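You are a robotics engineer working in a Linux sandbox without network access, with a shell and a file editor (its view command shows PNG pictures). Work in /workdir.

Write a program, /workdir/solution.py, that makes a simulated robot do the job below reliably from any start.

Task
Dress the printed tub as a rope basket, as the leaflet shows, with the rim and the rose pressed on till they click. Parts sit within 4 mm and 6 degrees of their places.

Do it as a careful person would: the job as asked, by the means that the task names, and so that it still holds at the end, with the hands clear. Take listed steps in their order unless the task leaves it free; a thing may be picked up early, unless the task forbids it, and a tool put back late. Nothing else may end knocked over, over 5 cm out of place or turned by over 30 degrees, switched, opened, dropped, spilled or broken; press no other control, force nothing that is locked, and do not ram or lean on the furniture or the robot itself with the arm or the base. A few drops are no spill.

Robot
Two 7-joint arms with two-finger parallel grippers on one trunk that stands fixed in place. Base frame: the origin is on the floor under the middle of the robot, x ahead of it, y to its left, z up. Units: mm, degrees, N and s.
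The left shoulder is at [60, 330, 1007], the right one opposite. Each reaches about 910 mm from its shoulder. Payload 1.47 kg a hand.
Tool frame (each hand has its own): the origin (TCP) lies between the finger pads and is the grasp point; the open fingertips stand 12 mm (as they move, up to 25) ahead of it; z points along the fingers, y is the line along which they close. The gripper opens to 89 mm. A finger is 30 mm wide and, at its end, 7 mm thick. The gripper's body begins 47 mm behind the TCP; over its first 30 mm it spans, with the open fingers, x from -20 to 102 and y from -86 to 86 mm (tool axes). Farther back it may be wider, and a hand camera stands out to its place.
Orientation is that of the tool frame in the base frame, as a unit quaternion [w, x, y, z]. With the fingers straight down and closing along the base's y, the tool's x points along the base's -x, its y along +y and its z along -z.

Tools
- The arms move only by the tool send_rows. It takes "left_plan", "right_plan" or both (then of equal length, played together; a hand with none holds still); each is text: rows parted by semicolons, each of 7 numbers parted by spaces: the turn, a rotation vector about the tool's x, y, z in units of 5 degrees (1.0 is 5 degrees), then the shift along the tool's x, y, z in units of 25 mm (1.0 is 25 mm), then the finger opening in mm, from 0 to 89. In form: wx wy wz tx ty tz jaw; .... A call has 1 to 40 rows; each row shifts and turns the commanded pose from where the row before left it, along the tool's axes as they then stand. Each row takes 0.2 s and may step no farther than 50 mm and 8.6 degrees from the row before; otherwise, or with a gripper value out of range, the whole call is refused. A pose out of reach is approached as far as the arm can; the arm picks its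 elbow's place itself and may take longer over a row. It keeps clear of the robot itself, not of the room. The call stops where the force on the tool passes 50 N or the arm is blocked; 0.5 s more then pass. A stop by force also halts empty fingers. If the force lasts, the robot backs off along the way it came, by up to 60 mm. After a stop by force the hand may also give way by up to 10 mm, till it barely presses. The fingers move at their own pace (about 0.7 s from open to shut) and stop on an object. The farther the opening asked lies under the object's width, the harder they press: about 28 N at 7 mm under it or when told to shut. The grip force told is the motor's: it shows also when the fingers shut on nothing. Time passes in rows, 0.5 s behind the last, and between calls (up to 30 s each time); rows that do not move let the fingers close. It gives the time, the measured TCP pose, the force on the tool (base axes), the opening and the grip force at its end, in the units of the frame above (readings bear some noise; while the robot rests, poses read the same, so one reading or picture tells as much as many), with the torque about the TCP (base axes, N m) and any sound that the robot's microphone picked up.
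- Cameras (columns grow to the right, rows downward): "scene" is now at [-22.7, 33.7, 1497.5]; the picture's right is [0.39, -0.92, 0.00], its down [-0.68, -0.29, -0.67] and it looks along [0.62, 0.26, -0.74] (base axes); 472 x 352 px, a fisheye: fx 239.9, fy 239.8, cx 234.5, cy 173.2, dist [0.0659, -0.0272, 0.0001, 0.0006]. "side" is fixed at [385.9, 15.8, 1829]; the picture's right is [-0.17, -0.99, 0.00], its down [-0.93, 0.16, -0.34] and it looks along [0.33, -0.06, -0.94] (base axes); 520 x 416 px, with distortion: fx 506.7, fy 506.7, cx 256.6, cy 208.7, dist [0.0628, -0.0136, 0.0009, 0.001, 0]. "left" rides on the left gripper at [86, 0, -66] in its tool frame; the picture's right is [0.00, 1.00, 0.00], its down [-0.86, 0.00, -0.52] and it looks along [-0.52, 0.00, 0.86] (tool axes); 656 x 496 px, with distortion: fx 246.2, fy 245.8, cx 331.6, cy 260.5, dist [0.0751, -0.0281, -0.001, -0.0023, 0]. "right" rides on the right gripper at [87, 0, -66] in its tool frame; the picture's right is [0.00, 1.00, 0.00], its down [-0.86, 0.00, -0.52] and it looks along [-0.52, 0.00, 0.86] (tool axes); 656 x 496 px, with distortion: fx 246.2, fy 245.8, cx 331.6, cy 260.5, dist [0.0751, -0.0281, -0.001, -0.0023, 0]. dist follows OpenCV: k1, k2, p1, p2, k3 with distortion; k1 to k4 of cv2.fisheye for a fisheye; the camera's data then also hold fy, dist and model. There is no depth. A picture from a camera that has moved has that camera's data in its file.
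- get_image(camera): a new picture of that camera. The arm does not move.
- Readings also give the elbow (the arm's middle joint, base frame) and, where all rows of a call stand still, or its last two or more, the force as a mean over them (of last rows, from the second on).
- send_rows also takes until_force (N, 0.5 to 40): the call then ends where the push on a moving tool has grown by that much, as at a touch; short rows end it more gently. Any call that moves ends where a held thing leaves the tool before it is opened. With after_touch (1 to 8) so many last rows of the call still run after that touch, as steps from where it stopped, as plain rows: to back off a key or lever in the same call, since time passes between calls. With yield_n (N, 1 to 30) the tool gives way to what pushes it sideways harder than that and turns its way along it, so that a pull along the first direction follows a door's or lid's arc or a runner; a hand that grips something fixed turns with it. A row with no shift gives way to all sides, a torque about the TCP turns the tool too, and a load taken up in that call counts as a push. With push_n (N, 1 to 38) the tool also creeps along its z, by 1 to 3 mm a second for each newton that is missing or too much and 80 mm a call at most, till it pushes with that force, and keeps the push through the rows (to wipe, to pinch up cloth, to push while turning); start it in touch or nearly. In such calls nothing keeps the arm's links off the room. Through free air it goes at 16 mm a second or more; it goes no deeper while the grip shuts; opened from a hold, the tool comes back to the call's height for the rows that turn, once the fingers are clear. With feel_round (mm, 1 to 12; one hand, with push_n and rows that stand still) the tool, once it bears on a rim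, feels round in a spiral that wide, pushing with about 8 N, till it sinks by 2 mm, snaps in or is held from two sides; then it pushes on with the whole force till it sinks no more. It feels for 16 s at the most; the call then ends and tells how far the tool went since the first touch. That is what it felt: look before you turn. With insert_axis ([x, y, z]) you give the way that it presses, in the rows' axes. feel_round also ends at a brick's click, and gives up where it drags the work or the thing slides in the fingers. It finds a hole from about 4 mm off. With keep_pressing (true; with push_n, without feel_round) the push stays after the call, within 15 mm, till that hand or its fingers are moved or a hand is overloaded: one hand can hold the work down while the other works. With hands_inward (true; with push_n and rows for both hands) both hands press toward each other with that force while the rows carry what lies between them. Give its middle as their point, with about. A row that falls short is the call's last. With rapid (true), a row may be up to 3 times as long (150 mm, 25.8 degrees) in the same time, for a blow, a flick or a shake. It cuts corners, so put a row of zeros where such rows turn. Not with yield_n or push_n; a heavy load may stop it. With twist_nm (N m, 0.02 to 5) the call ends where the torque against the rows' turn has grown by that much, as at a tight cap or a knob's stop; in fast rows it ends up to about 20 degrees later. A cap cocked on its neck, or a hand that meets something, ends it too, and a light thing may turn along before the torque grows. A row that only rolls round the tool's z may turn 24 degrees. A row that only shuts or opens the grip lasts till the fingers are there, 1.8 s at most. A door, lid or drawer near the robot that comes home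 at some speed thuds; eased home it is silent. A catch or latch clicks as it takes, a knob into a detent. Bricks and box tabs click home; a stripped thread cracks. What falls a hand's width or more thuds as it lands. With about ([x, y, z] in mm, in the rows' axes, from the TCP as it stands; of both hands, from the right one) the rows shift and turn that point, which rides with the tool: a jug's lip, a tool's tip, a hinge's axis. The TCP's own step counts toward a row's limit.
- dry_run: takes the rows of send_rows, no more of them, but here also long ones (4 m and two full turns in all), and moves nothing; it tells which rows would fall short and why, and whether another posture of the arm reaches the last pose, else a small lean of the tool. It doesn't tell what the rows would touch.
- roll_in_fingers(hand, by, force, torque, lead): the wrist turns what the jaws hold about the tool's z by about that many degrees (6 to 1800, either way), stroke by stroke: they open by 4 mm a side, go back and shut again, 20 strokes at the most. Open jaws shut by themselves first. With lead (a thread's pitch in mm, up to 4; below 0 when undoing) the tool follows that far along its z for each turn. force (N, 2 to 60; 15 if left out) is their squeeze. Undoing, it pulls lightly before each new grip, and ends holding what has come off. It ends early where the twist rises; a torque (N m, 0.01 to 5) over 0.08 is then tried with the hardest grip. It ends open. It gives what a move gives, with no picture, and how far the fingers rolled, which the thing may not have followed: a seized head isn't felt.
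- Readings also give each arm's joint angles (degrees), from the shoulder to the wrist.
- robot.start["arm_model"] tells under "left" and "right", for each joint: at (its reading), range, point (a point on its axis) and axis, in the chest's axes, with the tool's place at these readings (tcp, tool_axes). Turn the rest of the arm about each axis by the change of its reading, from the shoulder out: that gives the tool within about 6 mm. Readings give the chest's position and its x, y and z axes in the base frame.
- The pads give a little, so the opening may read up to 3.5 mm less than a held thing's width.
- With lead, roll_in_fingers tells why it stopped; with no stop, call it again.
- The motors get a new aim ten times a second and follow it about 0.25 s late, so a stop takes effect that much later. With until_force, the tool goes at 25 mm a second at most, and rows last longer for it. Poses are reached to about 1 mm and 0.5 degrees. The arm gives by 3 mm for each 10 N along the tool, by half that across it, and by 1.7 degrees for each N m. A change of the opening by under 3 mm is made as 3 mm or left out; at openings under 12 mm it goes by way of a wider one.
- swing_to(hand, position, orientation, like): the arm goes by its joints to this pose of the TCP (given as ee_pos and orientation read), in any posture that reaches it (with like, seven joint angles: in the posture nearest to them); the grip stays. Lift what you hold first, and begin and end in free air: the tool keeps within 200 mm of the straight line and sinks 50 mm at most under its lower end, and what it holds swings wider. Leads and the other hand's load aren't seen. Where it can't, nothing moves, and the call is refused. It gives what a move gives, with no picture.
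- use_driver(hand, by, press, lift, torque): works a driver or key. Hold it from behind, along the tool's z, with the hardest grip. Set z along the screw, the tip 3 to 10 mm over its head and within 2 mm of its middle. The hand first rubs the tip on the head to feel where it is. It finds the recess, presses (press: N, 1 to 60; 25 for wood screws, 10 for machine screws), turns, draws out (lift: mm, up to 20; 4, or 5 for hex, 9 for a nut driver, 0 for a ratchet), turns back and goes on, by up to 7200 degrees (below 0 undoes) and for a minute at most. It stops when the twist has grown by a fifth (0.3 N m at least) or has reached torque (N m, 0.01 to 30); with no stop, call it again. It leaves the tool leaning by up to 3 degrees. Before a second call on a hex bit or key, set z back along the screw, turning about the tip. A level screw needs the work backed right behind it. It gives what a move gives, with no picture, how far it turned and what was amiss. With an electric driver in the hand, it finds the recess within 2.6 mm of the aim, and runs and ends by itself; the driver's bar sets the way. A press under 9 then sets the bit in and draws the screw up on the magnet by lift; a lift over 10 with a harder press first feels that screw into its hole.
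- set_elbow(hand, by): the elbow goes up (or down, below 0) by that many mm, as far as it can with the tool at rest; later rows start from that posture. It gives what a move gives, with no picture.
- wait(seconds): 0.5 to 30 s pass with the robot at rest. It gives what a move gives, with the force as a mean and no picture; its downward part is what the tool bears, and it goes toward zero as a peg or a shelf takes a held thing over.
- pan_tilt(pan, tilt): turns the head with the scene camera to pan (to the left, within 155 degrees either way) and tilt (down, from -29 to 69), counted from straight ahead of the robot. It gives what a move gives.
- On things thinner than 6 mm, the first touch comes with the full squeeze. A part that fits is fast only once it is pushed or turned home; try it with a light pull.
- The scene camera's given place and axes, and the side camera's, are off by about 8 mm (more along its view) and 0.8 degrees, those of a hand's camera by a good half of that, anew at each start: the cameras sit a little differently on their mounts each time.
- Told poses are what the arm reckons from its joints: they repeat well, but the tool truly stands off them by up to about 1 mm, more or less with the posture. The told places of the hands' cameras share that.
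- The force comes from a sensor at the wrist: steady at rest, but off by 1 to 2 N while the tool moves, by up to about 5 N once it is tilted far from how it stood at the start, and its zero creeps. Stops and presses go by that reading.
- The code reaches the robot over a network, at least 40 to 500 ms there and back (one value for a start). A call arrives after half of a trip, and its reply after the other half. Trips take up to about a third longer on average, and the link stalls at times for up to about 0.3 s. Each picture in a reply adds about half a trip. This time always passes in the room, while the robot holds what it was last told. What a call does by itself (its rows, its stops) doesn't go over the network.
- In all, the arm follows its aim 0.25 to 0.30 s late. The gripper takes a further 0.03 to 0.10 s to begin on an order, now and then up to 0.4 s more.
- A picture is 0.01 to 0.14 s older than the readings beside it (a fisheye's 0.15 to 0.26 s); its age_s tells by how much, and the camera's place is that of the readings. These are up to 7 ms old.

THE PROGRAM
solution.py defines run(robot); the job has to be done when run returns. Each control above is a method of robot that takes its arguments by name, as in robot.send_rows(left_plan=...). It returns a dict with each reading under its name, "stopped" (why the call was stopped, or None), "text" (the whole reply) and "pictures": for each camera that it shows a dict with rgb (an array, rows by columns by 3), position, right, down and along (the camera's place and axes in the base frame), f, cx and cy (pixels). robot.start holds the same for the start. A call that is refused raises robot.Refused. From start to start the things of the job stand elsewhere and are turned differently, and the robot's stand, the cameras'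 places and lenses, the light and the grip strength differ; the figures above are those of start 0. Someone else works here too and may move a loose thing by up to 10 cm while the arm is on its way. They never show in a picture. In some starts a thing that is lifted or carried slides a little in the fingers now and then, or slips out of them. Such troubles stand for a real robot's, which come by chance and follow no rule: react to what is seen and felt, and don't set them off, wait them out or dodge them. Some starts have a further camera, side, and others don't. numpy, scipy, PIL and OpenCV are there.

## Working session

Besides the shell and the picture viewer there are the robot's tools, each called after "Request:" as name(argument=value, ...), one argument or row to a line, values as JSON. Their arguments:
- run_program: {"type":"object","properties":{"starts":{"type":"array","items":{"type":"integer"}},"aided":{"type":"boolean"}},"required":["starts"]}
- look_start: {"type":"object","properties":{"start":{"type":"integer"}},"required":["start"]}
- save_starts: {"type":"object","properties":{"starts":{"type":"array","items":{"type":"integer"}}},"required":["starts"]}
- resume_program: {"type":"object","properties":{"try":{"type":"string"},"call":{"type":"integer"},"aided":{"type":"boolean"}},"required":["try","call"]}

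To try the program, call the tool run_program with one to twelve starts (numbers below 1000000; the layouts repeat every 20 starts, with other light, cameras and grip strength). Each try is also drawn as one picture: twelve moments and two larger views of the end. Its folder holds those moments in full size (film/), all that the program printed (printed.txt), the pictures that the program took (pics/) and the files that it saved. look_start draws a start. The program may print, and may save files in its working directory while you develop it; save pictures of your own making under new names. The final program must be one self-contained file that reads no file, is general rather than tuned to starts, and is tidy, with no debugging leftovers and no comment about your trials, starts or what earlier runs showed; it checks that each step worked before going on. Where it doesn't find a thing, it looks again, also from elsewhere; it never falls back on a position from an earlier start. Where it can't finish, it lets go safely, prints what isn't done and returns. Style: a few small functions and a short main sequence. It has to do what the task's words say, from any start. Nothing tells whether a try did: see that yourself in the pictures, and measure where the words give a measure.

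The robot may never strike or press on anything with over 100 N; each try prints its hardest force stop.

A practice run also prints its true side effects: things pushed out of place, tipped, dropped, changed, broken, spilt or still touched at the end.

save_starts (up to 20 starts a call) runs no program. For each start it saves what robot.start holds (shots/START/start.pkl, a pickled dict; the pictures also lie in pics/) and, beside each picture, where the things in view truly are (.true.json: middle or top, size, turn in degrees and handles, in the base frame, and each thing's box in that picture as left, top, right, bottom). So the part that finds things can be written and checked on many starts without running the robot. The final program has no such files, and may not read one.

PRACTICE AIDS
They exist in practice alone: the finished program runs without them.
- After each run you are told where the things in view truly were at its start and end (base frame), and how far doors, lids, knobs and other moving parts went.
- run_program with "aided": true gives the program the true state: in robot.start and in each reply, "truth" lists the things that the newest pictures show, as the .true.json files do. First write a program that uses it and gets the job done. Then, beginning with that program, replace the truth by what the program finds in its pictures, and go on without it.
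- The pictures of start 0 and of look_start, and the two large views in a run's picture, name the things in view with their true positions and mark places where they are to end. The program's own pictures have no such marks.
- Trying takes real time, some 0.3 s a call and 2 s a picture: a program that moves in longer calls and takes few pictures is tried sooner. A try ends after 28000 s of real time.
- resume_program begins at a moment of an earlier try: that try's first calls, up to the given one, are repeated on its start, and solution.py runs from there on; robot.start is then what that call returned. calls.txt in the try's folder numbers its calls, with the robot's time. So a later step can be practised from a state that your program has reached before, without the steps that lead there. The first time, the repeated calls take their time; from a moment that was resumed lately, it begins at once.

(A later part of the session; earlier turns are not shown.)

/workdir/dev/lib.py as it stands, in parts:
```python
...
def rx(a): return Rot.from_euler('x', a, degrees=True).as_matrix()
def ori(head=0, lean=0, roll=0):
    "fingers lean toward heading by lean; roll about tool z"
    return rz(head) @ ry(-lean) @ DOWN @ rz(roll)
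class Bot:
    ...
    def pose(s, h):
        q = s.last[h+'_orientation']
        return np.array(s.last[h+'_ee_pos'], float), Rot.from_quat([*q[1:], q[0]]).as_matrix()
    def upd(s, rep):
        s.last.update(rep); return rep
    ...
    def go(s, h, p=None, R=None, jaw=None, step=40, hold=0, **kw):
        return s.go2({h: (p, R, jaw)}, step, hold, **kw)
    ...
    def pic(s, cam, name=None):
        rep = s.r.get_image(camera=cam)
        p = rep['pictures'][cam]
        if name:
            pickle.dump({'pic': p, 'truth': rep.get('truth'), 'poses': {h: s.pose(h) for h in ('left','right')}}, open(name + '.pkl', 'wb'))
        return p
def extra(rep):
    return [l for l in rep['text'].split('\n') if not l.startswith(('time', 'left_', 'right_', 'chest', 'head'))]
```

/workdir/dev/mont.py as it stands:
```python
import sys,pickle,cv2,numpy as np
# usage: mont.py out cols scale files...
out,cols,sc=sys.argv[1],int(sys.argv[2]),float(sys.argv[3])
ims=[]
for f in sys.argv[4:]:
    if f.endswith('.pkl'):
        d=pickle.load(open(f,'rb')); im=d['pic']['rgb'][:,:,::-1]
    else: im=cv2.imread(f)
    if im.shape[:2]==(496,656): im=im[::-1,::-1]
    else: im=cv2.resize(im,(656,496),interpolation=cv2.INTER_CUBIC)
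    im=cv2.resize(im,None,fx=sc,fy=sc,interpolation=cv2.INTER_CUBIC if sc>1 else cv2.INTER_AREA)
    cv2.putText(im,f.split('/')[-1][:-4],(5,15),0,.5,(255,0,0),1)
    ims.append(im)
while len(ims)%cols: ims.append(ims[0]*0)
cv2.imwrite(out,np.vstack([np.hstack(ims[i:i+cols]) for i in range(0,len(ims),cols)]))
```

View /workdir/v/a.png

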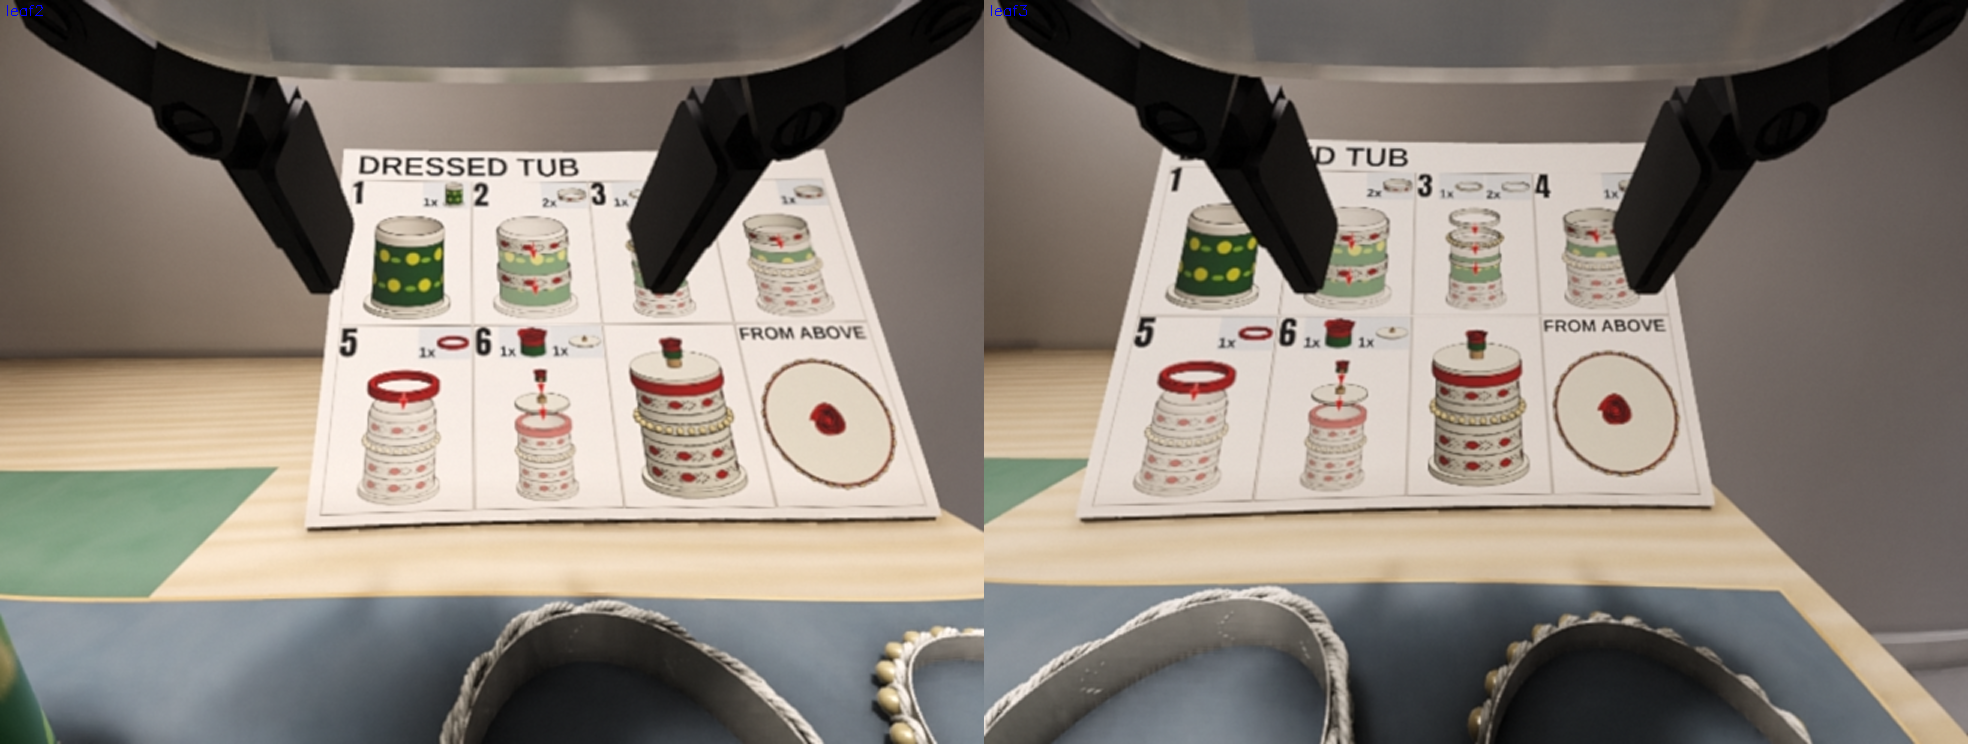

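View /workdir/v/b.png

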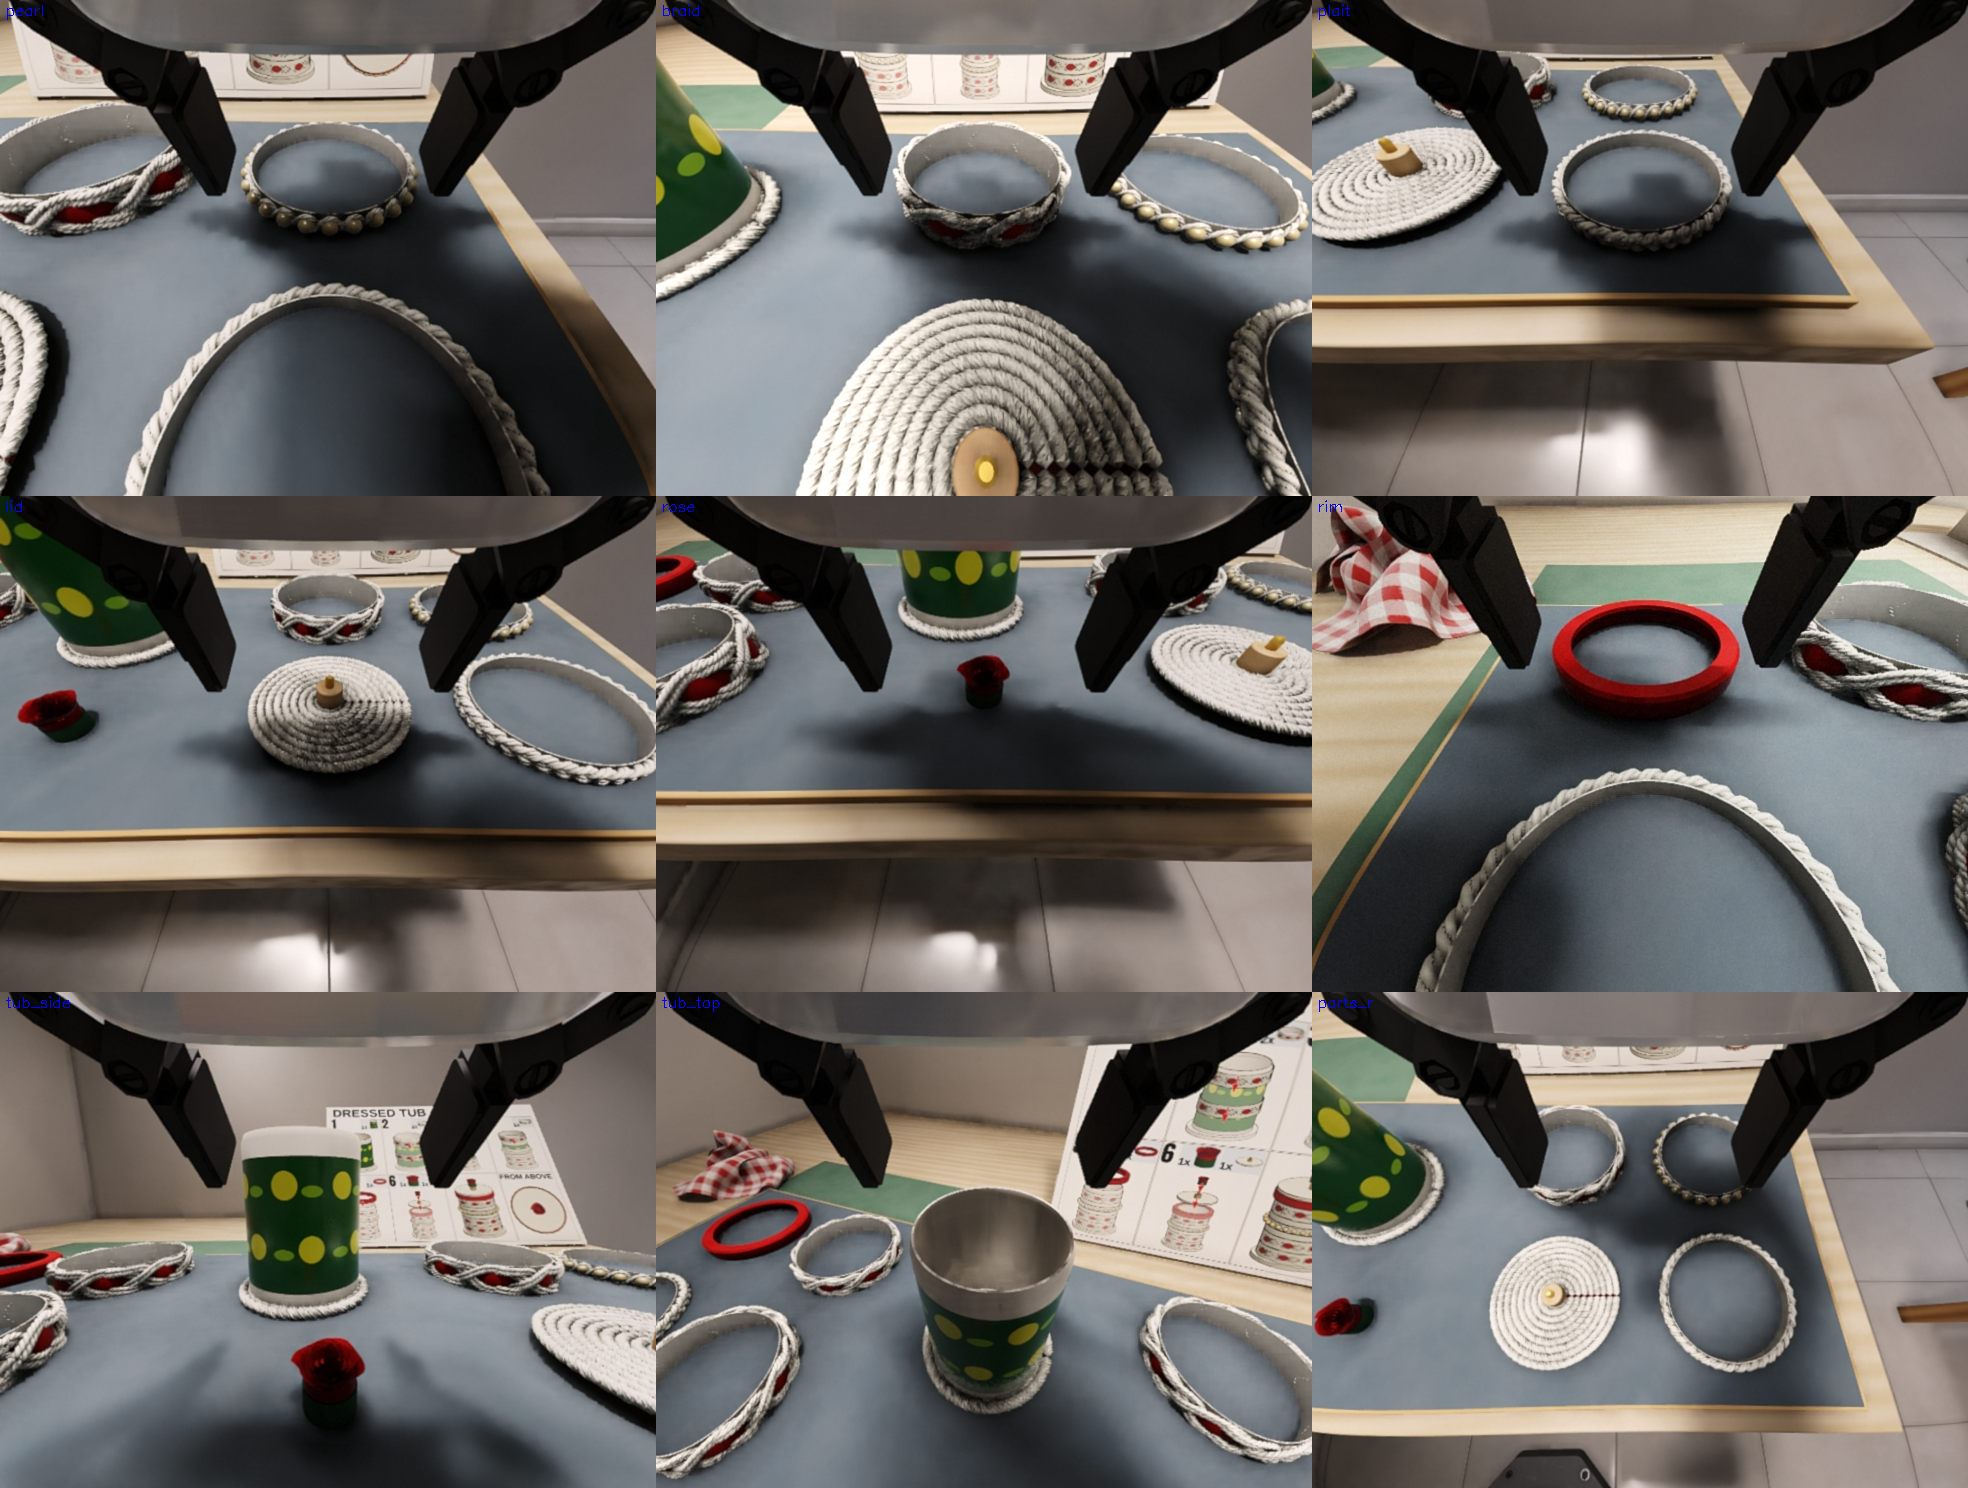

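```bash
cd /workdir; cat > dev/cam.py <<'E'
import numpy as np, cv2, pickle
def axes(p): return np.array([p['right'],p['down'],p['along']],float)
def project(p, P):
    c=(np.asarray(P,float)-p['position'])@axes(p).T
    x,y=c[...,0]/c[...,2],c[...,1]/c[...,2]
    k=p['dist']
    if p['model']=='fisheye':
        r=np.hypot(x,y)+1e-12; t=np.arctan2(np.hypot(c[...,0],c[...,1]),c[...,2])
        s=t*(1+k[0]*t**2+k[1]*t**4+k[2]*t**6+k[3]*t**8)/r; xd,yd=x*s,y*s
    else:
        r2=x*x+y*y; s=1+k[0]*r2+k[1]*r2**2+k[4]*r2**3
        xd=x*s+2*k[2]*x*y+k[3]*(r2+2*x*x); yd=y*s+k[2]*(r2+2*y*y)+2*k[3]*x*y
    return np.stack([p['f']*xd+p['cx'],p['fy']*yd+p['cy']],-1)
def rays(p, uv):
    K=np.array([[p['f'],0,p['cx']],[0,p['fy'],p['cy']],[0,0,1]])
    uv=np.asarray(uv,float).reshape(-1,1,2)
    n=(cv2.fisheye.undistortPoints(uv,K,np.array(p['dist'])) if p['model']=='fisheye' else cv2.undistortPointsIter(uv,K,np.array(p['dist']),None,None,(3,50,1e-9)))[:,0]
    d=np.c_[n,np.ones(len(n))]@axes(p)
    return d/np.linalg.norm(d,axis=1)[:,None]
def onz(p,uv,z):
    d=rays(p,uv); return p['position']+d*((z-p['position'][2])/d[:,2])[:,None]
def circ(c,r,z,n=180):
    a=np.linspace(0,2*np.pi,n); return np.c_[c[0]+r*np.cos(a),c[1]+r*np.sin(a),np.full(n,z)]
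def load(f): return pickle.load(open(f,'rb'))['pic']
def topview(p,c,z,half=75,s=4):
    g=(np.arange(2*half*s)-half*s+.5)/s
    P=np.stack(np.broadcast_arrays(c[0]-g[:,None],c[1]-g[None,:],z),-1)
    uv=project(p,P).astype(np.float32)
    return cv2.remap(p['rgb'],uv[...,0],uv[...,1],cv2.INTER_CUBIC)
def sideview(p,c,zs,half=75,s=4):
    "vertical plane through c facing the camera"
    v=np.array(c[:2])-p['position'][:2]; v/=np.linalg.norm(v); u=np.array([v[1],-v[0]])
    g=(np.arange(2*half*s)-half*s+.5)/s; z=np.arange(zs[1],zs[0],-1/s)
    P=np.stack(np.broadcast_arrays(c[0]+u[0]*g[None],c[1]+u[1]*g[None],z[:,None]),-1)
    uv=project(p,P).astype(np.float32)
    return cv2.remap(p['rgb'],uv[...,0],uv[...,1],cv2.INTER_CUBIC)
def grid(im,s,step=10):
    im=im.copy(); h,w=im.shape[:2]
    for k in range(-20,21):
        x=w//2+k*step*s; y=h//2+k*step*s
        cv2.line(im,(x,h//2-6),(x,h//2+6),(0,255,255),1); cv2.line(im,(w//2-6,y),(w//2+6,y),(0,255,255),1)
    return im
E
cat > /tmp/m.py <<'E'
import sys; sys.path.insert(0,'dev')
from cam import *
R='runs/004_start0/'
g=lambda im:(255*(im/255.)**.6).astype(np.uint8)
a=[grid(g(topview(load(R+n+'.pkl'),c,z)),4) for n,c,z in [('braid',(752,-190),774),('plait',(602,-340),761),('rim',(752,340),765),('tub_top',(712,0),884),('pearl',(752,-340),763)]]
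im=load(R+'leaf3.pkl')['rgb'][::-1,::-1][115:215,278:378]
a.append(cv2.resize(im,(600,600),interpolation=cv2.INTER_CUBIC))
cv2.imwrite('v/a.png',np.vstack([np.hstack(a[:3]),np.hstack(a[3:])])[:,:,::-1])
E
python3 /tmp/m.py
```

```text
(no output)
```

View /workdir/v/a.png

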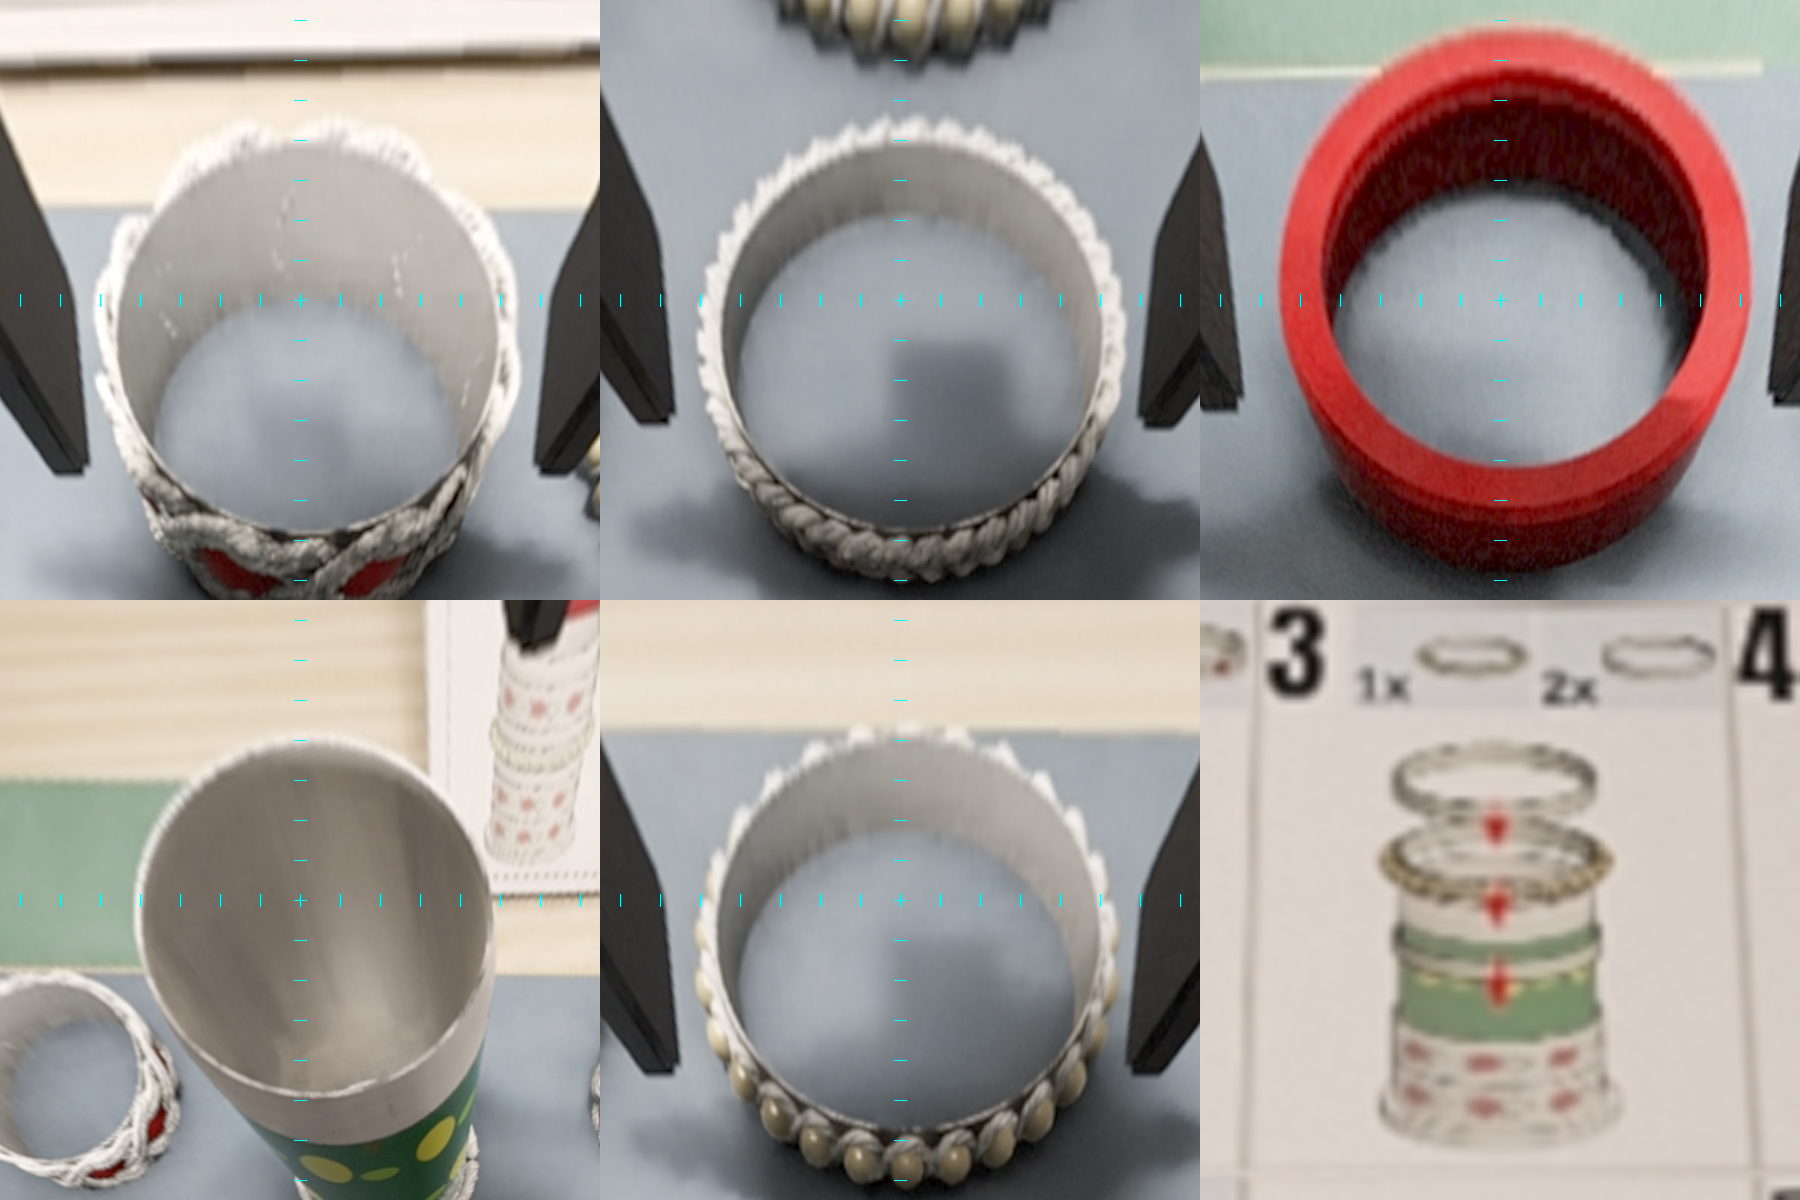

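```bash
cd /workdir; cat > dev/kin.py <<'E'
import numpy as np, pickle
from scipy.spatial.transform import Rotation as Rot
from scipy.optimize import least_squares
class Kin:
    def __init__(s,st,h):
        m=st['arm_model'][h]; s.at=np.array(m['at']); s.rng=np.array(m['range']); s.pt=np.array(m['point'])+st['chest position']; s.ax=np.array(m['axis'])
        s.tcp=np.array(m['tcp'])+st['chest position']; s.R=np.array(m['tool_axes']).T
    def fk(s,q):
        p=s.tcp.copy();R=s.R.copy()
        Ms=Rot.from_rotvec(s.ax*np.radians(q-s.at)[:,None]).as_matrix()
        for i in range(6,-1,-1):
            p=s.pt[i]+Ms[i]@(p-s.pt[i]); R=Ms[i]@R
        return p,R
    def ik(s,p,R,q0):
        def f(q):
            a,B=s.fk(q); return np.r_[a-p,200*Rot.from_matrix(B@R.T).as_rotvec(),.003*(q-q0)]
        r=least_squares(f,np.clip(q0,s.rng[:,0]+1,s.rng[:,1]-1),bounds=s.rng.T)
        return r.x,np.linalg.norm(r.fun[:6])
E
cat > /tmp/k.py <<'E'
import sys; sys.path.insert(0,'dev')
from kin import *; from lib import *
st=pickle.load(open('shots/0/start.pkl','rb'))
for h,sg in (('left',1),('right',-1)):
    K=Kin(st,h)
    for name,p,R,j7 in [('home',[450,330*sg,1000],ori(0,0,0),-170),('home90',[450,330*sg,1000],ori(0,0,90),0),('home-90',[450,330*sg,1000],ori(0,0,-90),0),('home180',[450,330*sg,1000],ori(0,0,180),0),
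      ('tub near',[657,0,909],ori(0,0,-90*sg),-60),('tub near hi',[657,0,950],ori(0,0,-90*sg),-60),('tub near hi',[657,0,980],ori(0,0,-90*sg),-60),('tub 153',[663,25*sg,950],ori(-27*sg,0,-90*sg),-60),
      ('ctr0',[712,0,930],ori(0,0,0),-150),('ctr10',[712,0,930],ori(0,10,0),-150),('ctr15',[712,0,930],ori(0,15,0),-150),('ctr15 hi',[712,0,980],ori(0,15,0),-150),('ctr20 hi',[712,0,980],ori(0,20,0),-150),('ctr20 hi',[712,0,980],ori(-15*sg,20,0),-150),
      ('far',[697,190*sg,775],ori(0,0,-90*sg),-60),('far hi',[697,190*sg,950],ori(0,0,-90*sg),-60),('far',[697,340*sg,775],ori(0,0,-90*sg),-60)]:
        q,e=K.ik(np.array(p,float),R,np.array([0,0,0,90,0,70,j7]))
        print(h,name,q.round(),round(e,1))
E
python3 /tmp/k.py
```

```text
left home [  20.  -17.  -18.  128.   -6.   68. -175.] 0.0
left home90 [-11. -17.  10. 128.   3.  68.  87.] 0.0
left home-90 [ 11. -17. -10. 128.  -3.  68. -87.] 0.0
left home180 [ -0. -16.  -0. 128.  -0.  68.  -0.] 0.0
left tub near [ 26.  49.   6.  55.  -5.  76. -59.] 0.0
left tub near hi [ 26.  50.   6.  47.  -4.  84. -59.] 0.0
left tub near hi [ 27.  53.   4.  36.  -4.  91. -60.] 0.0
left tub 153 [ 22.  47.  10.  52.  -7.  82. -87.] 0.0
left ctr0 [  27.   65.   -0.   23.    0.   88. -153.] 16.8
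left ctr10 [  27.   54.    3.   45.   -7.   72. -150.] 0.0
left ctr15 [  27.   47.    3.   59.  -11.   62. -147.] 0.0
left ctr15 hi [  28.   47.    3.   50.  -10.   70. -148.] 0.0
left ctr20 hi [  28.   41.    3.   62.  -14.   60. -145.] 0.0
left ctr20 hi [  23.   39.    8.   66.  -11.   56. -162.] 0.0
left far [  8.  49.   6.  78.  -5.  54. -75.] 0.0
left far hi [  9.  39.   6.  65.  -4.  76. -76.] 0.0
left far [ -5.  45.   5.  83.  -5.  51. -88.] 0.0
right home [  20.  -17.  -18.  128.   -6.   68. -175.] 0.0
right home90 [ 11. -17. -10. 128.  -3.  68. -87.] 0.0
right home-90 [-11. -17.  10. 128.   3.  68.  87.] 0.0
right home180 [  0. -17.   0. 128.   0.  68.   0.] 0.0
right tub near [ 26.  49.   6.  55.  -5.  77. -59.] 0.0
right tub near hi [ 26.  50.   6.  47.  -4.  84. -59.] 0.0
right tub near hi [ 27.  53.   4.  36.  -3.  91. -60.] 0.0
right tub 153 [ 22.  47.  10.  51.  -7.  82. -87.] 0.0
right ctr0 [  27.   65.    0.   23.   -0.   88. -153.] 16.9
right ctr10 [  27.   54.    3.   45.   -7.   72. -150.] 0.0
right ctr15 [  27.   47.    3.   59.  -11.   62. -147.] 0.0
right ctr15 hi [  28.   47.    3.   50.  -10.   70. -148.] 0.0
right ctr20 hi [  28.   41.    3.   62.  -14.   60. -145.] 0.0
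right ctr20 hi [  23.   39.    8.   66.  -11.   56. -162.] 0.0
right far [  8.  49.   6.  78.  -5.  54. -75.] 0.0
right far hi [  9.  39.   6.  65.  -4.  76. -76.] 0.0
right far [ -5.  45.   5.  83.  -5.  51. -88.] 0.0
```

```bash
cd /workdir/dev; python3 - <<'E'
s=open('lib.py').read()
s=s.replace("'chest', 'head'))]","'chest', 'head', 'left joints', 'right joints'))]")
s+='''
def truth(b, cam='side'):
    rep = b.r.get_image(camera=cam)
    return rep['truth']
def show(T, names=None):
    for t in T:
        if names is None or any(n in t['name'] for n in names): print('   ', t['name'], t['centre'], 'yaw', t['yaw'], 'tilt', t['tilt'], t['foot_top_z'])
def quat(R):
    q = Rot.from_matrix(R).as_quat(); return [float(q[3]), *map(float, q[:3])]
def home(b, h):
    sg = 1 if h == 'left' else -1
    b.upd(b.r.swing_to(hand=h, position=[450, 330 * sg, 1030], orientation=quat(ori(0, 0, -90 * sg)), like=[11, -17, -10, 128, -3, 68, -87]))
    print(h, b.last[h + '_joint angles'], b.last['time'])
'''
open('lib.py','w').write(s)
E
cat > e2.py <<'E'
def run(robot):
    b = Bot(robot)
    home(b,'left'); home(b,'right')
    h='left'; R=ori(0,0,-90)
    for jaw in (0, 8, 20, 40, 60, 89):
        b.go(h,[585,75,790],R,jaw=jaw,hold=4)
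        b.go(h,[585,75,755],R,step=2,until_force=3)
        b.upd(robot.wait(seconds=0.5)); print('   jaw',jaw,b.pose(h)[0],b.last[h+'_contact_force'])
        b.go(h,[585,75,800],R) if jaw else None
        if jaw==40: break
    b.go(h,[547,190,830],R,jaw=26,hold=2)
    b.pic(h,'pre')
    b.go(h,[547,190,774+24-10],R,step=15,hold=2)
    b.go(h,jaw=0,hold=3)
    b.go(h,[547,190,950],R,step=25,hold=2)
    b.pic(h,'held'); show(truth(b),['braid'])
    b.go(h,[657,0,950],R,step=25,hold=2)
    b.pic(h,'over'); show(truth(b),['braid','tub'])
    b.go(h,[657,0,884+24+2],R,step=3,until_force=4)
    b.pic(h,'down'); show(truth(b),['braid','tub'])
    b.go(h,jaw=22,hold=3)
    b.pic(h,'rel'); show(truth(b),['braid','tub'])
    b.go(h,[657,0,960],R,step=25)
    b.go(h,[500,200,1000],R,jaw=89)
E
cat lib.py e2.py > ../solution.py
```

```text
(no output)
```

Request:
run_program(
  starts=[1],
  aided=true,
)

```text
start 1: the program ran to its end; ended at 54 s after 35 calls; force stops 0; side effects: none; picture: runs/005_start1/film.png
truly, at the start (base frame, mm): printed tub middle [712.0, 0.0, 816.0], turned -90.0 degrees; braid hoop middle [602.0, 190.0, 761.0], turned -90.0 degrees; braid hoop middle [752.0, -190.0, 761.0], turned -90.0 degrees; plait hoop middle [602.0, 340.0, 755.0], turned -90.0 degrees; pearl hoop middle [752.0, -340.0, 756.0], turned -90.0 degrees; plait hoop middle [602.0, -340.0, 755.0], turned -90.0 degrees; braid hoop middle [752.0, 190.0, 761.0], turned -90.0 degrees; coiled tub lid middle [602.0, -190.0, 765.0], turned -90.0 degrees; satin rim middle [752.0, 340.0, 757.0], turned -90.0 degrees; rose knob middle [587.0, -20.0, 762.0], turned -90.0 degrees
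truly, at the end (base frame, mm): printed tub middle [712.0, 0.0, 816.0], turned -90.0 degrees; braid hoop middle [713.0, 0.0, 769.0], turned -93.0 degrees; braid hoop middle [752.0, -190.0, 761.0], turned -90.0 degrees; plait hoop middle [602.0, 340.0, 755.0], turned -90.0 degrees; pearl hoop middle [752.0, -340.0, 756.0], turned -90.0 degrees; plait hoop middle [602.0, -340.0, 755.0], turned -90.0 degrees; braid hoop middle [752.0, 190.0, 761.0], turned -90.0 degrees; coiled tub lid middle [602.0, -190.0, 765.0], turned -90.0 degrees; satin rim middle [752.0, 340.0, 757.0], turned -90.0 degrees; rose knob middle [587.0, -20.0, 762.0], turned -90.0 degrees; grey work board middle [677.0, 0.0, 744.0], turned -90.0 degrees
t [585.6  75.8 799.7] err [ 0.6  0.8 -0.3] 0.4deg F [0.2, 0.0, 0.1] T [0.01, 0.03, 0.0] w 39.9 0.2 stop None []
t35.5 left at [547.5 189.7 830.1] err [ 0.5 -0.3  0.1] 0.4deg F [0.0, 0.0, 0.2] T [0.0, 0.0, -0.01] w 26.0 0.0 stop None []
t37.3 left at [546.6 189.6 788.1] err [-0.4 -0.4  0.1] 0.2deg F [0.0, -0.3, 0.0] T [0.05, 0.01, 0.0] w 26.0 0.0 stop None []
t39.1 left at [546.5 189.6 788.1] err [-0.1  0.   0. ] 0.0deg F [0.2, 0.0, -0.1] T [0.0, 0.04, 0.0] w 8.8 28.1 stop None []
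t41.5 left at [547.3 191.1 950.1] err [0.3 1.1 0.1] 0.3deg F [-0.1, -0.1, -0.2] T [0.03, 0.01, -0.01] w 8.8 27.9 stop None []
    braid hoop [602.0, 191.0, 924.0] yaw -90.0 tilt 0 [911.0, 937.0]
    braid hoop [752.0, -190.0, 761.0] yaw -90.0 tilt 0 [749.0, 774.0]
    braid hoop [752.0, 190.0, 761.0] yaw -90.0 tilt 0 [749.0, 774.0]
t44.7 left at [657.1   0.1 949.5] err [ 0.1  0.1 -0.5] 0.3deg F [-0.1, 0.1, -0.4] T [-0.02, 0.0, -0.01] w 8.4 27.9 stop None []
    printed tub [712.0, 0.0, 816.0] yaw -90.0 tilt 0 [749.0, 884.0]
    braid hoop [712.0, 2.0, 923.0] yaw -94.0 tilt 0 [911.0, 936.0]
    braid hoop [752.0, -190.0, 761.0] yaw -90.0 tilt 0 [749.0, 774.0]
    braid hoop [752.0, 190.0, 761.0] yaw -90.0 tilt 0 [749.0, 774.0]
    coiled tub lid [602.0, -190.0, 765.0] yaw -90.0 tilt 0 [749.0, 781.0]
t48.6 left at [656.9   0.1 910.2] err [-0.1  0.1  0.2] 0.3deg F [-0.4, -0.3, 0.2] T [0.04, -0.04, 0.01] w 8.4 27.9 stop None []
    printed tub [712.0, 0.0, 816.0] yaw -90.0 tilt 0 [749.0, 884.0]
    braid hoop [712.0, 1.0, 885.0] yaw -94.0 tilt 0 [872.0, 898.0]
    braid hoop [752.0, -190.0, 761.0] yaw -90.0 tilt 0 [749.0, 774.0]
    braid hoop [752.0, 190.0, 761.0] yaw -90.0 tilt 0 [749.0, 774.0]
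    coiled tub lid [602.0, -190.0, 765.0] yaw -90.0 tilt 0 [749.0, 781.0]
t50.5 left at [656.9   0.1 910.3] err [0.  0.  0.1] 0.0deg F [-0.1, -0.1, 0.0] T [0.01, -0.01, 0.01] w 21.6 0.1 stop None []
    printed tub [712.0, 0.0, 816.0] yaw -90.0 tilt 0 [749.0, 884.0]
    braid hoop [713.0, 0.0, 769.0] yaw -93.0 tilt 0 [757.0, 782.0]
    braid hoop [752.0, -190.0, 761.0] yaw -90.0 tilt 0 [749.0, 774.0]
    braid hoop [752.0, 190.0, 761.0] yaw -90.0 tilt 0 [749.0, 774.0]
    coiled tub lid [602.0, -190.0, 765.0] yaw -90.0 tilt 0 [749.0, 781.0]
t52.0 left at [657.   -0.3 959.9] err [ 0.  -0.3 -0.1] 0.2deg F [-0.2, 0.0, 0.2] T [0.03, -0.03, 0.01] w 21.6 0.1 stop None []
t54.0 left at [499.1 199.9 999.5] err [-0.9 -0.1 -0.5] 0.3deg F [-0.5, 0.1, -0.1] T [-0.01, -0.05, 0.01] w 88.4 0.1 stop None []
```

```bash
cd /workdir; R=runs/005_start1; head -22 $R/printed.txt | cut -c1-170; python3 dev/mont.py v/a.png 3 1 $R/{pre,held,over,down,rel}.pkl $(ls $R/pics/*side.png | tail -1)
```

```text
left [7.9, -17.2, -6.8, 123.9, -2.3, 73.3, -88.0] 5.2
right [6.1, -17.2, -5.5, 124.1, -1.4, 73.1, -88.8] 7.1
t10.5 left at [584.9  74.4 790.9] err [-0.1 -0.6  0.9] 0.3deg F [0.0, 0.3, 0.2] T [-0.04, 0.0, 0.0] w 0.0 22.9 stop None []
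t13.4 left at [585.2  74.2 772.8] err [ 0.2 -0.8 17.8] 0.3deg F [-0.7, 0.1, 0.7] T [0.03, -0.03, 0.01] w 0.0 22.5 stop stopped in row 11 (left hand): the force on the too
   jaw 0 [585.3  74.2 772.8] [-0.2, 0.2, 0.4]
t16.1 left at [584.6  74.4 789.9] err [-0.4 -0.6 -0.1] 0.3deg F [-0.1, 0.1, 0.0] T [-0.01, -0.02, -0.01] w 8.0 0.0 stop None []
t18.9 left at [584.7  75.4 773.3] err [-0.3  0.4 18.3] 0.2deg F [-0.5, -0.3, 0.7] T [0.07, -0.01, 0.01] w 8.0 0.1 stop stopped in row 11 (left hand): the force on the too
   jaw 8 [584.8  75.3 773.4] [-0.4, -0.4, 0.3]
t20.8 left at [584.5  74.4 799.1] err [-0.5 -0.6 -0.9] 0.2deg F [0.1, -0.1, 0.1] T [0.03, 0.01, 0.0] w 8.0 0.0 stop None []
t22.5 left at [585.1  75.1 790.9] err [0.1 0.1 0.9] 0.3deg F [0.0, 0.0, -0.1] T [0.0, 0.01, 0.01] w 19.9 0.0 stop None []
t25.2 left at [585.6  75.  773.7] err [ 0.6  0.  18.7] 0.3deg F [-0.1, 0.2, 0.7] T [-0.03, 0.0, 0.0] w 19.9 0.0 stop stopped in row 11 (left hand): the force on the tool 
   jaw 20 [585.7  74.9 773.7] [-0.3, 0.1, 0.3]
t27.3 left at [585.2  75.4 800.4] err [0.2 0.4 0.4] 0.3deg F [0.2, 0.1, 0.4] T [-0.03, 0.01, 0.0] w 19.9 0.1 stop None []
t28.9 left at [584.5  74.6 789.7] err [-0.5 -0.4 -0.3] 0.3deg F [-0.3, -0.1, 0.2] T [0.01, -0.03, 0.0] w 39.9 0.1 stop None []
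t31.6 left at [584.2  74.7 772.7] err [-0.8 -0.3 17.7] 0.3deg F [-0.2, 0.2, 0.9] T [0.01, 0.01, 0.0] w 39.9 0.1 stop stopped in row 11 (left hand): the force on the tool 
   jaw 40 [584.1  74.6 772.7] [0.0, -0.2, 0.6]
t33.7 left at [585.6  75.8 799.7] err [ 0.6  0.8 -0.3] 0.4deg F [0.2, 0.0, 0.1] T [0.01, 0.03, 0.0] w 39.9 0.2 stop None []
t35.5 left at [547.5 189.7 830.1] err [ 0.5 -0.3  0.1] 0.4deg F [0.0, 0.0, 0.2] T [0.0, 0.0, -0.01] w 26.0 0.0 stop None []
t37.3 left at [546.6 189.6 788.1] err [-0.4 -0.4  0.1] 0.2deg F [0.0, -0.3, 0.0] T [0.05, 0.01, 0.0] w 26.0 0.0 stop None []
t39.1 left at [546.5 189.6 788.1] err [-0.1  0.   0. ] 0.0deg F [0.2, 0.0, -0.1] T [0.0, 0.04, 0.0] w 8.8 28.1 stop None []
t41.5 left at [547.3 191.1 950.1] err [0.3 1.1 0.1] 0.3deg F [-0.1, -0.1, -0.2] T [0.03, 0.01, -0.01] w 8.8 27.9 stop None []
    braid hoop [602.0, 191.0, 924.0] yaw -90.0 tilt 0 [911.0, 937.0]
```

View /workdir/v/a.png

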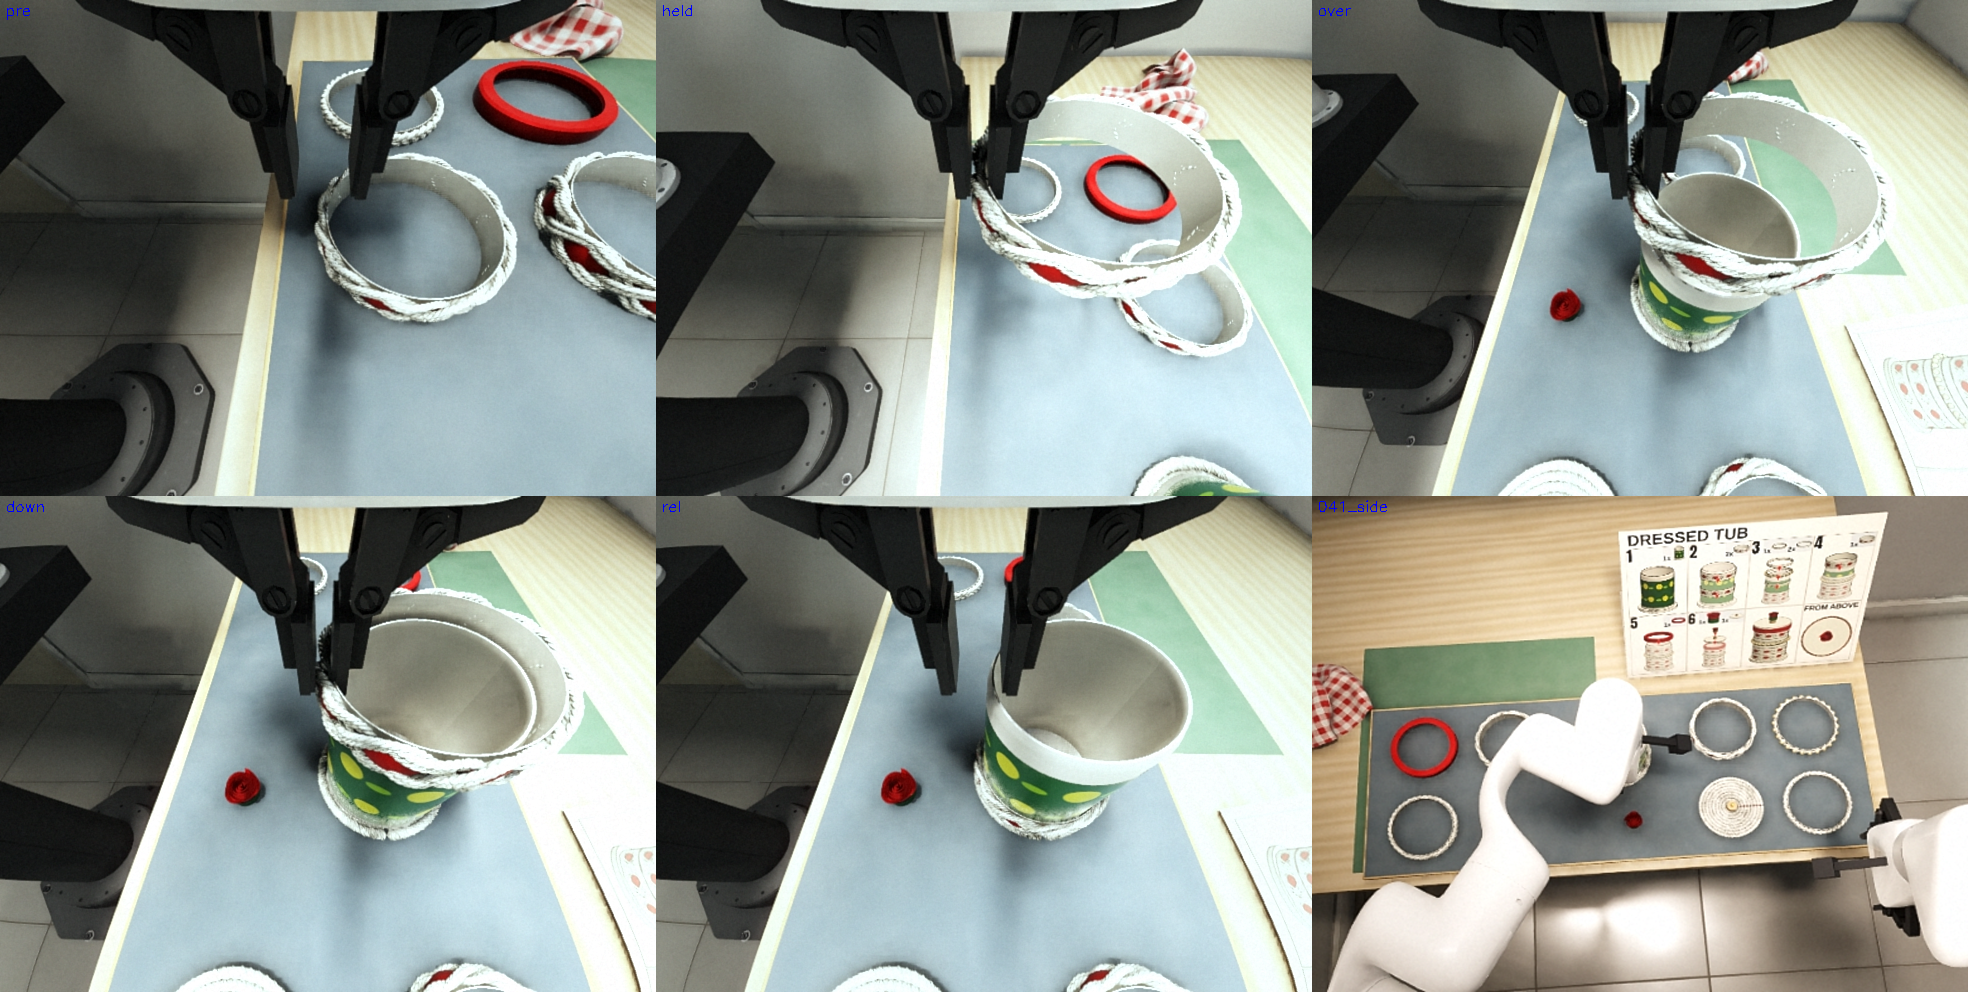

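```bash
cd /workdir/dev; cat > e3.py <<'E'
TIP=24
def find(b,name,near=None,cam='side'):
    T=truth(b,cam)
    c=[t for t in T if name in t['name']]
    if near is not None: c=[t for t in c if np.linalg.norm(np.array(t['centre'][:2])-near[:2])<70]
    for t in c: print('      ',t['name'],t['centre'],t['yaw'],t['tilt'],t['foot_top_z'])
    return c[0] if c else None
def ring(b,name,xy,H,depth,rg=55,tag=''):
    h='left' if xy[1]>0 else 'right'; sg=1 if h=='left' else -1
    R=ori(0,0,-90*sg); Q=dict(quiet=True)
    print('==',name,xy)
    b.go(h,[xy[0]-rg,xy[1],950],R,jaw=30,**Q)
    b.go(h,[xy[0]-rg,xy[1],830],R,hold=2,**Q)
    b.pic(h,tag+'pre')
    t=find(b,name,np.array(xy),h); c=t['centre']
    b.go(h,[c[0]-rg,c[1],749+H+TIP-depth],R,step=15,hold=2,**Q)
    b.go(h,jaw=0,hold=3)
    b.go(h,[c[0]-rg,c[1],950],R,step=25,hold=2,**Q)
    t=find(b,name,np.array(c),h)
    b.go(h,[712-rg,0,950],R,step=25,hold=2,**Q)
    b.pic(h,tag+'over')
    t=find(b,name,np.array([712,0]),h)
    p=b.pose(h)[0]; d=np.array([712,0])-t['centre'][:2]
    b.go(h,[p[0]+d[0],p[1]+d[1],884+TIP+1 if 'rim' not in name else 880],R,step=3,until_force=4)
    find(b,name,np.array([712,0]),h)
    b.go(h,jaw=24,hold=3)
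    b.go(h,b.pose(h)[0]+[0,0,50],R,step=25,**Q)
    b.pic(h,tag+'after')
    find(b,'',np.array([712,0]),h)
    b.go(h,[520,220*sg,980],R,**Q)
def run(robot):
    b = Bot(robot)
    home(b,'left'); home(b,'right')
    for h,sg in (('left',1),('right',-1)):
        for i,(p,R) in enumerate([([600,250*sg,950],ori(0,0,-90*sg)),([620,200*sg,950],ori(0,20,180)),([620,260*sg,960],ori(0,-10,90*sg)),([560,260*sg,900],ori(0,25,-135*sg)),([680,240*sg,950],ori(0,-10,-20*sg)),([660,200*sg,940],rx(-20*sg)@ori(0,0,-90*sg))]):
            b.go(h,p,R,hold=3); b.pic(h,'cal_%s_%d'%(h,i))
        b.go(h,[520,220*sg,980],ori(0,0,-90*sg))
    ring(b,'braid',[602,190],25,10,tag='b1')
    ring(b,'braid',[752,-190],25,10,tag='b2')
    ring(b,'plait',[602,340],12,6,tag='p1')
    ring(b,'pearl',[752,-340],14,7,tag='pe')
    ring(b,'plait',[602,-340],12,6,tag='p2')
    ring(b,'braid',[752,190],25,10,tag='b3')
    ring(b,'rim',[752,340],16,10,rg=52,tag='rim')
E
cat lib.py e3.py > ../solution.py
```

```text
(no output)
```

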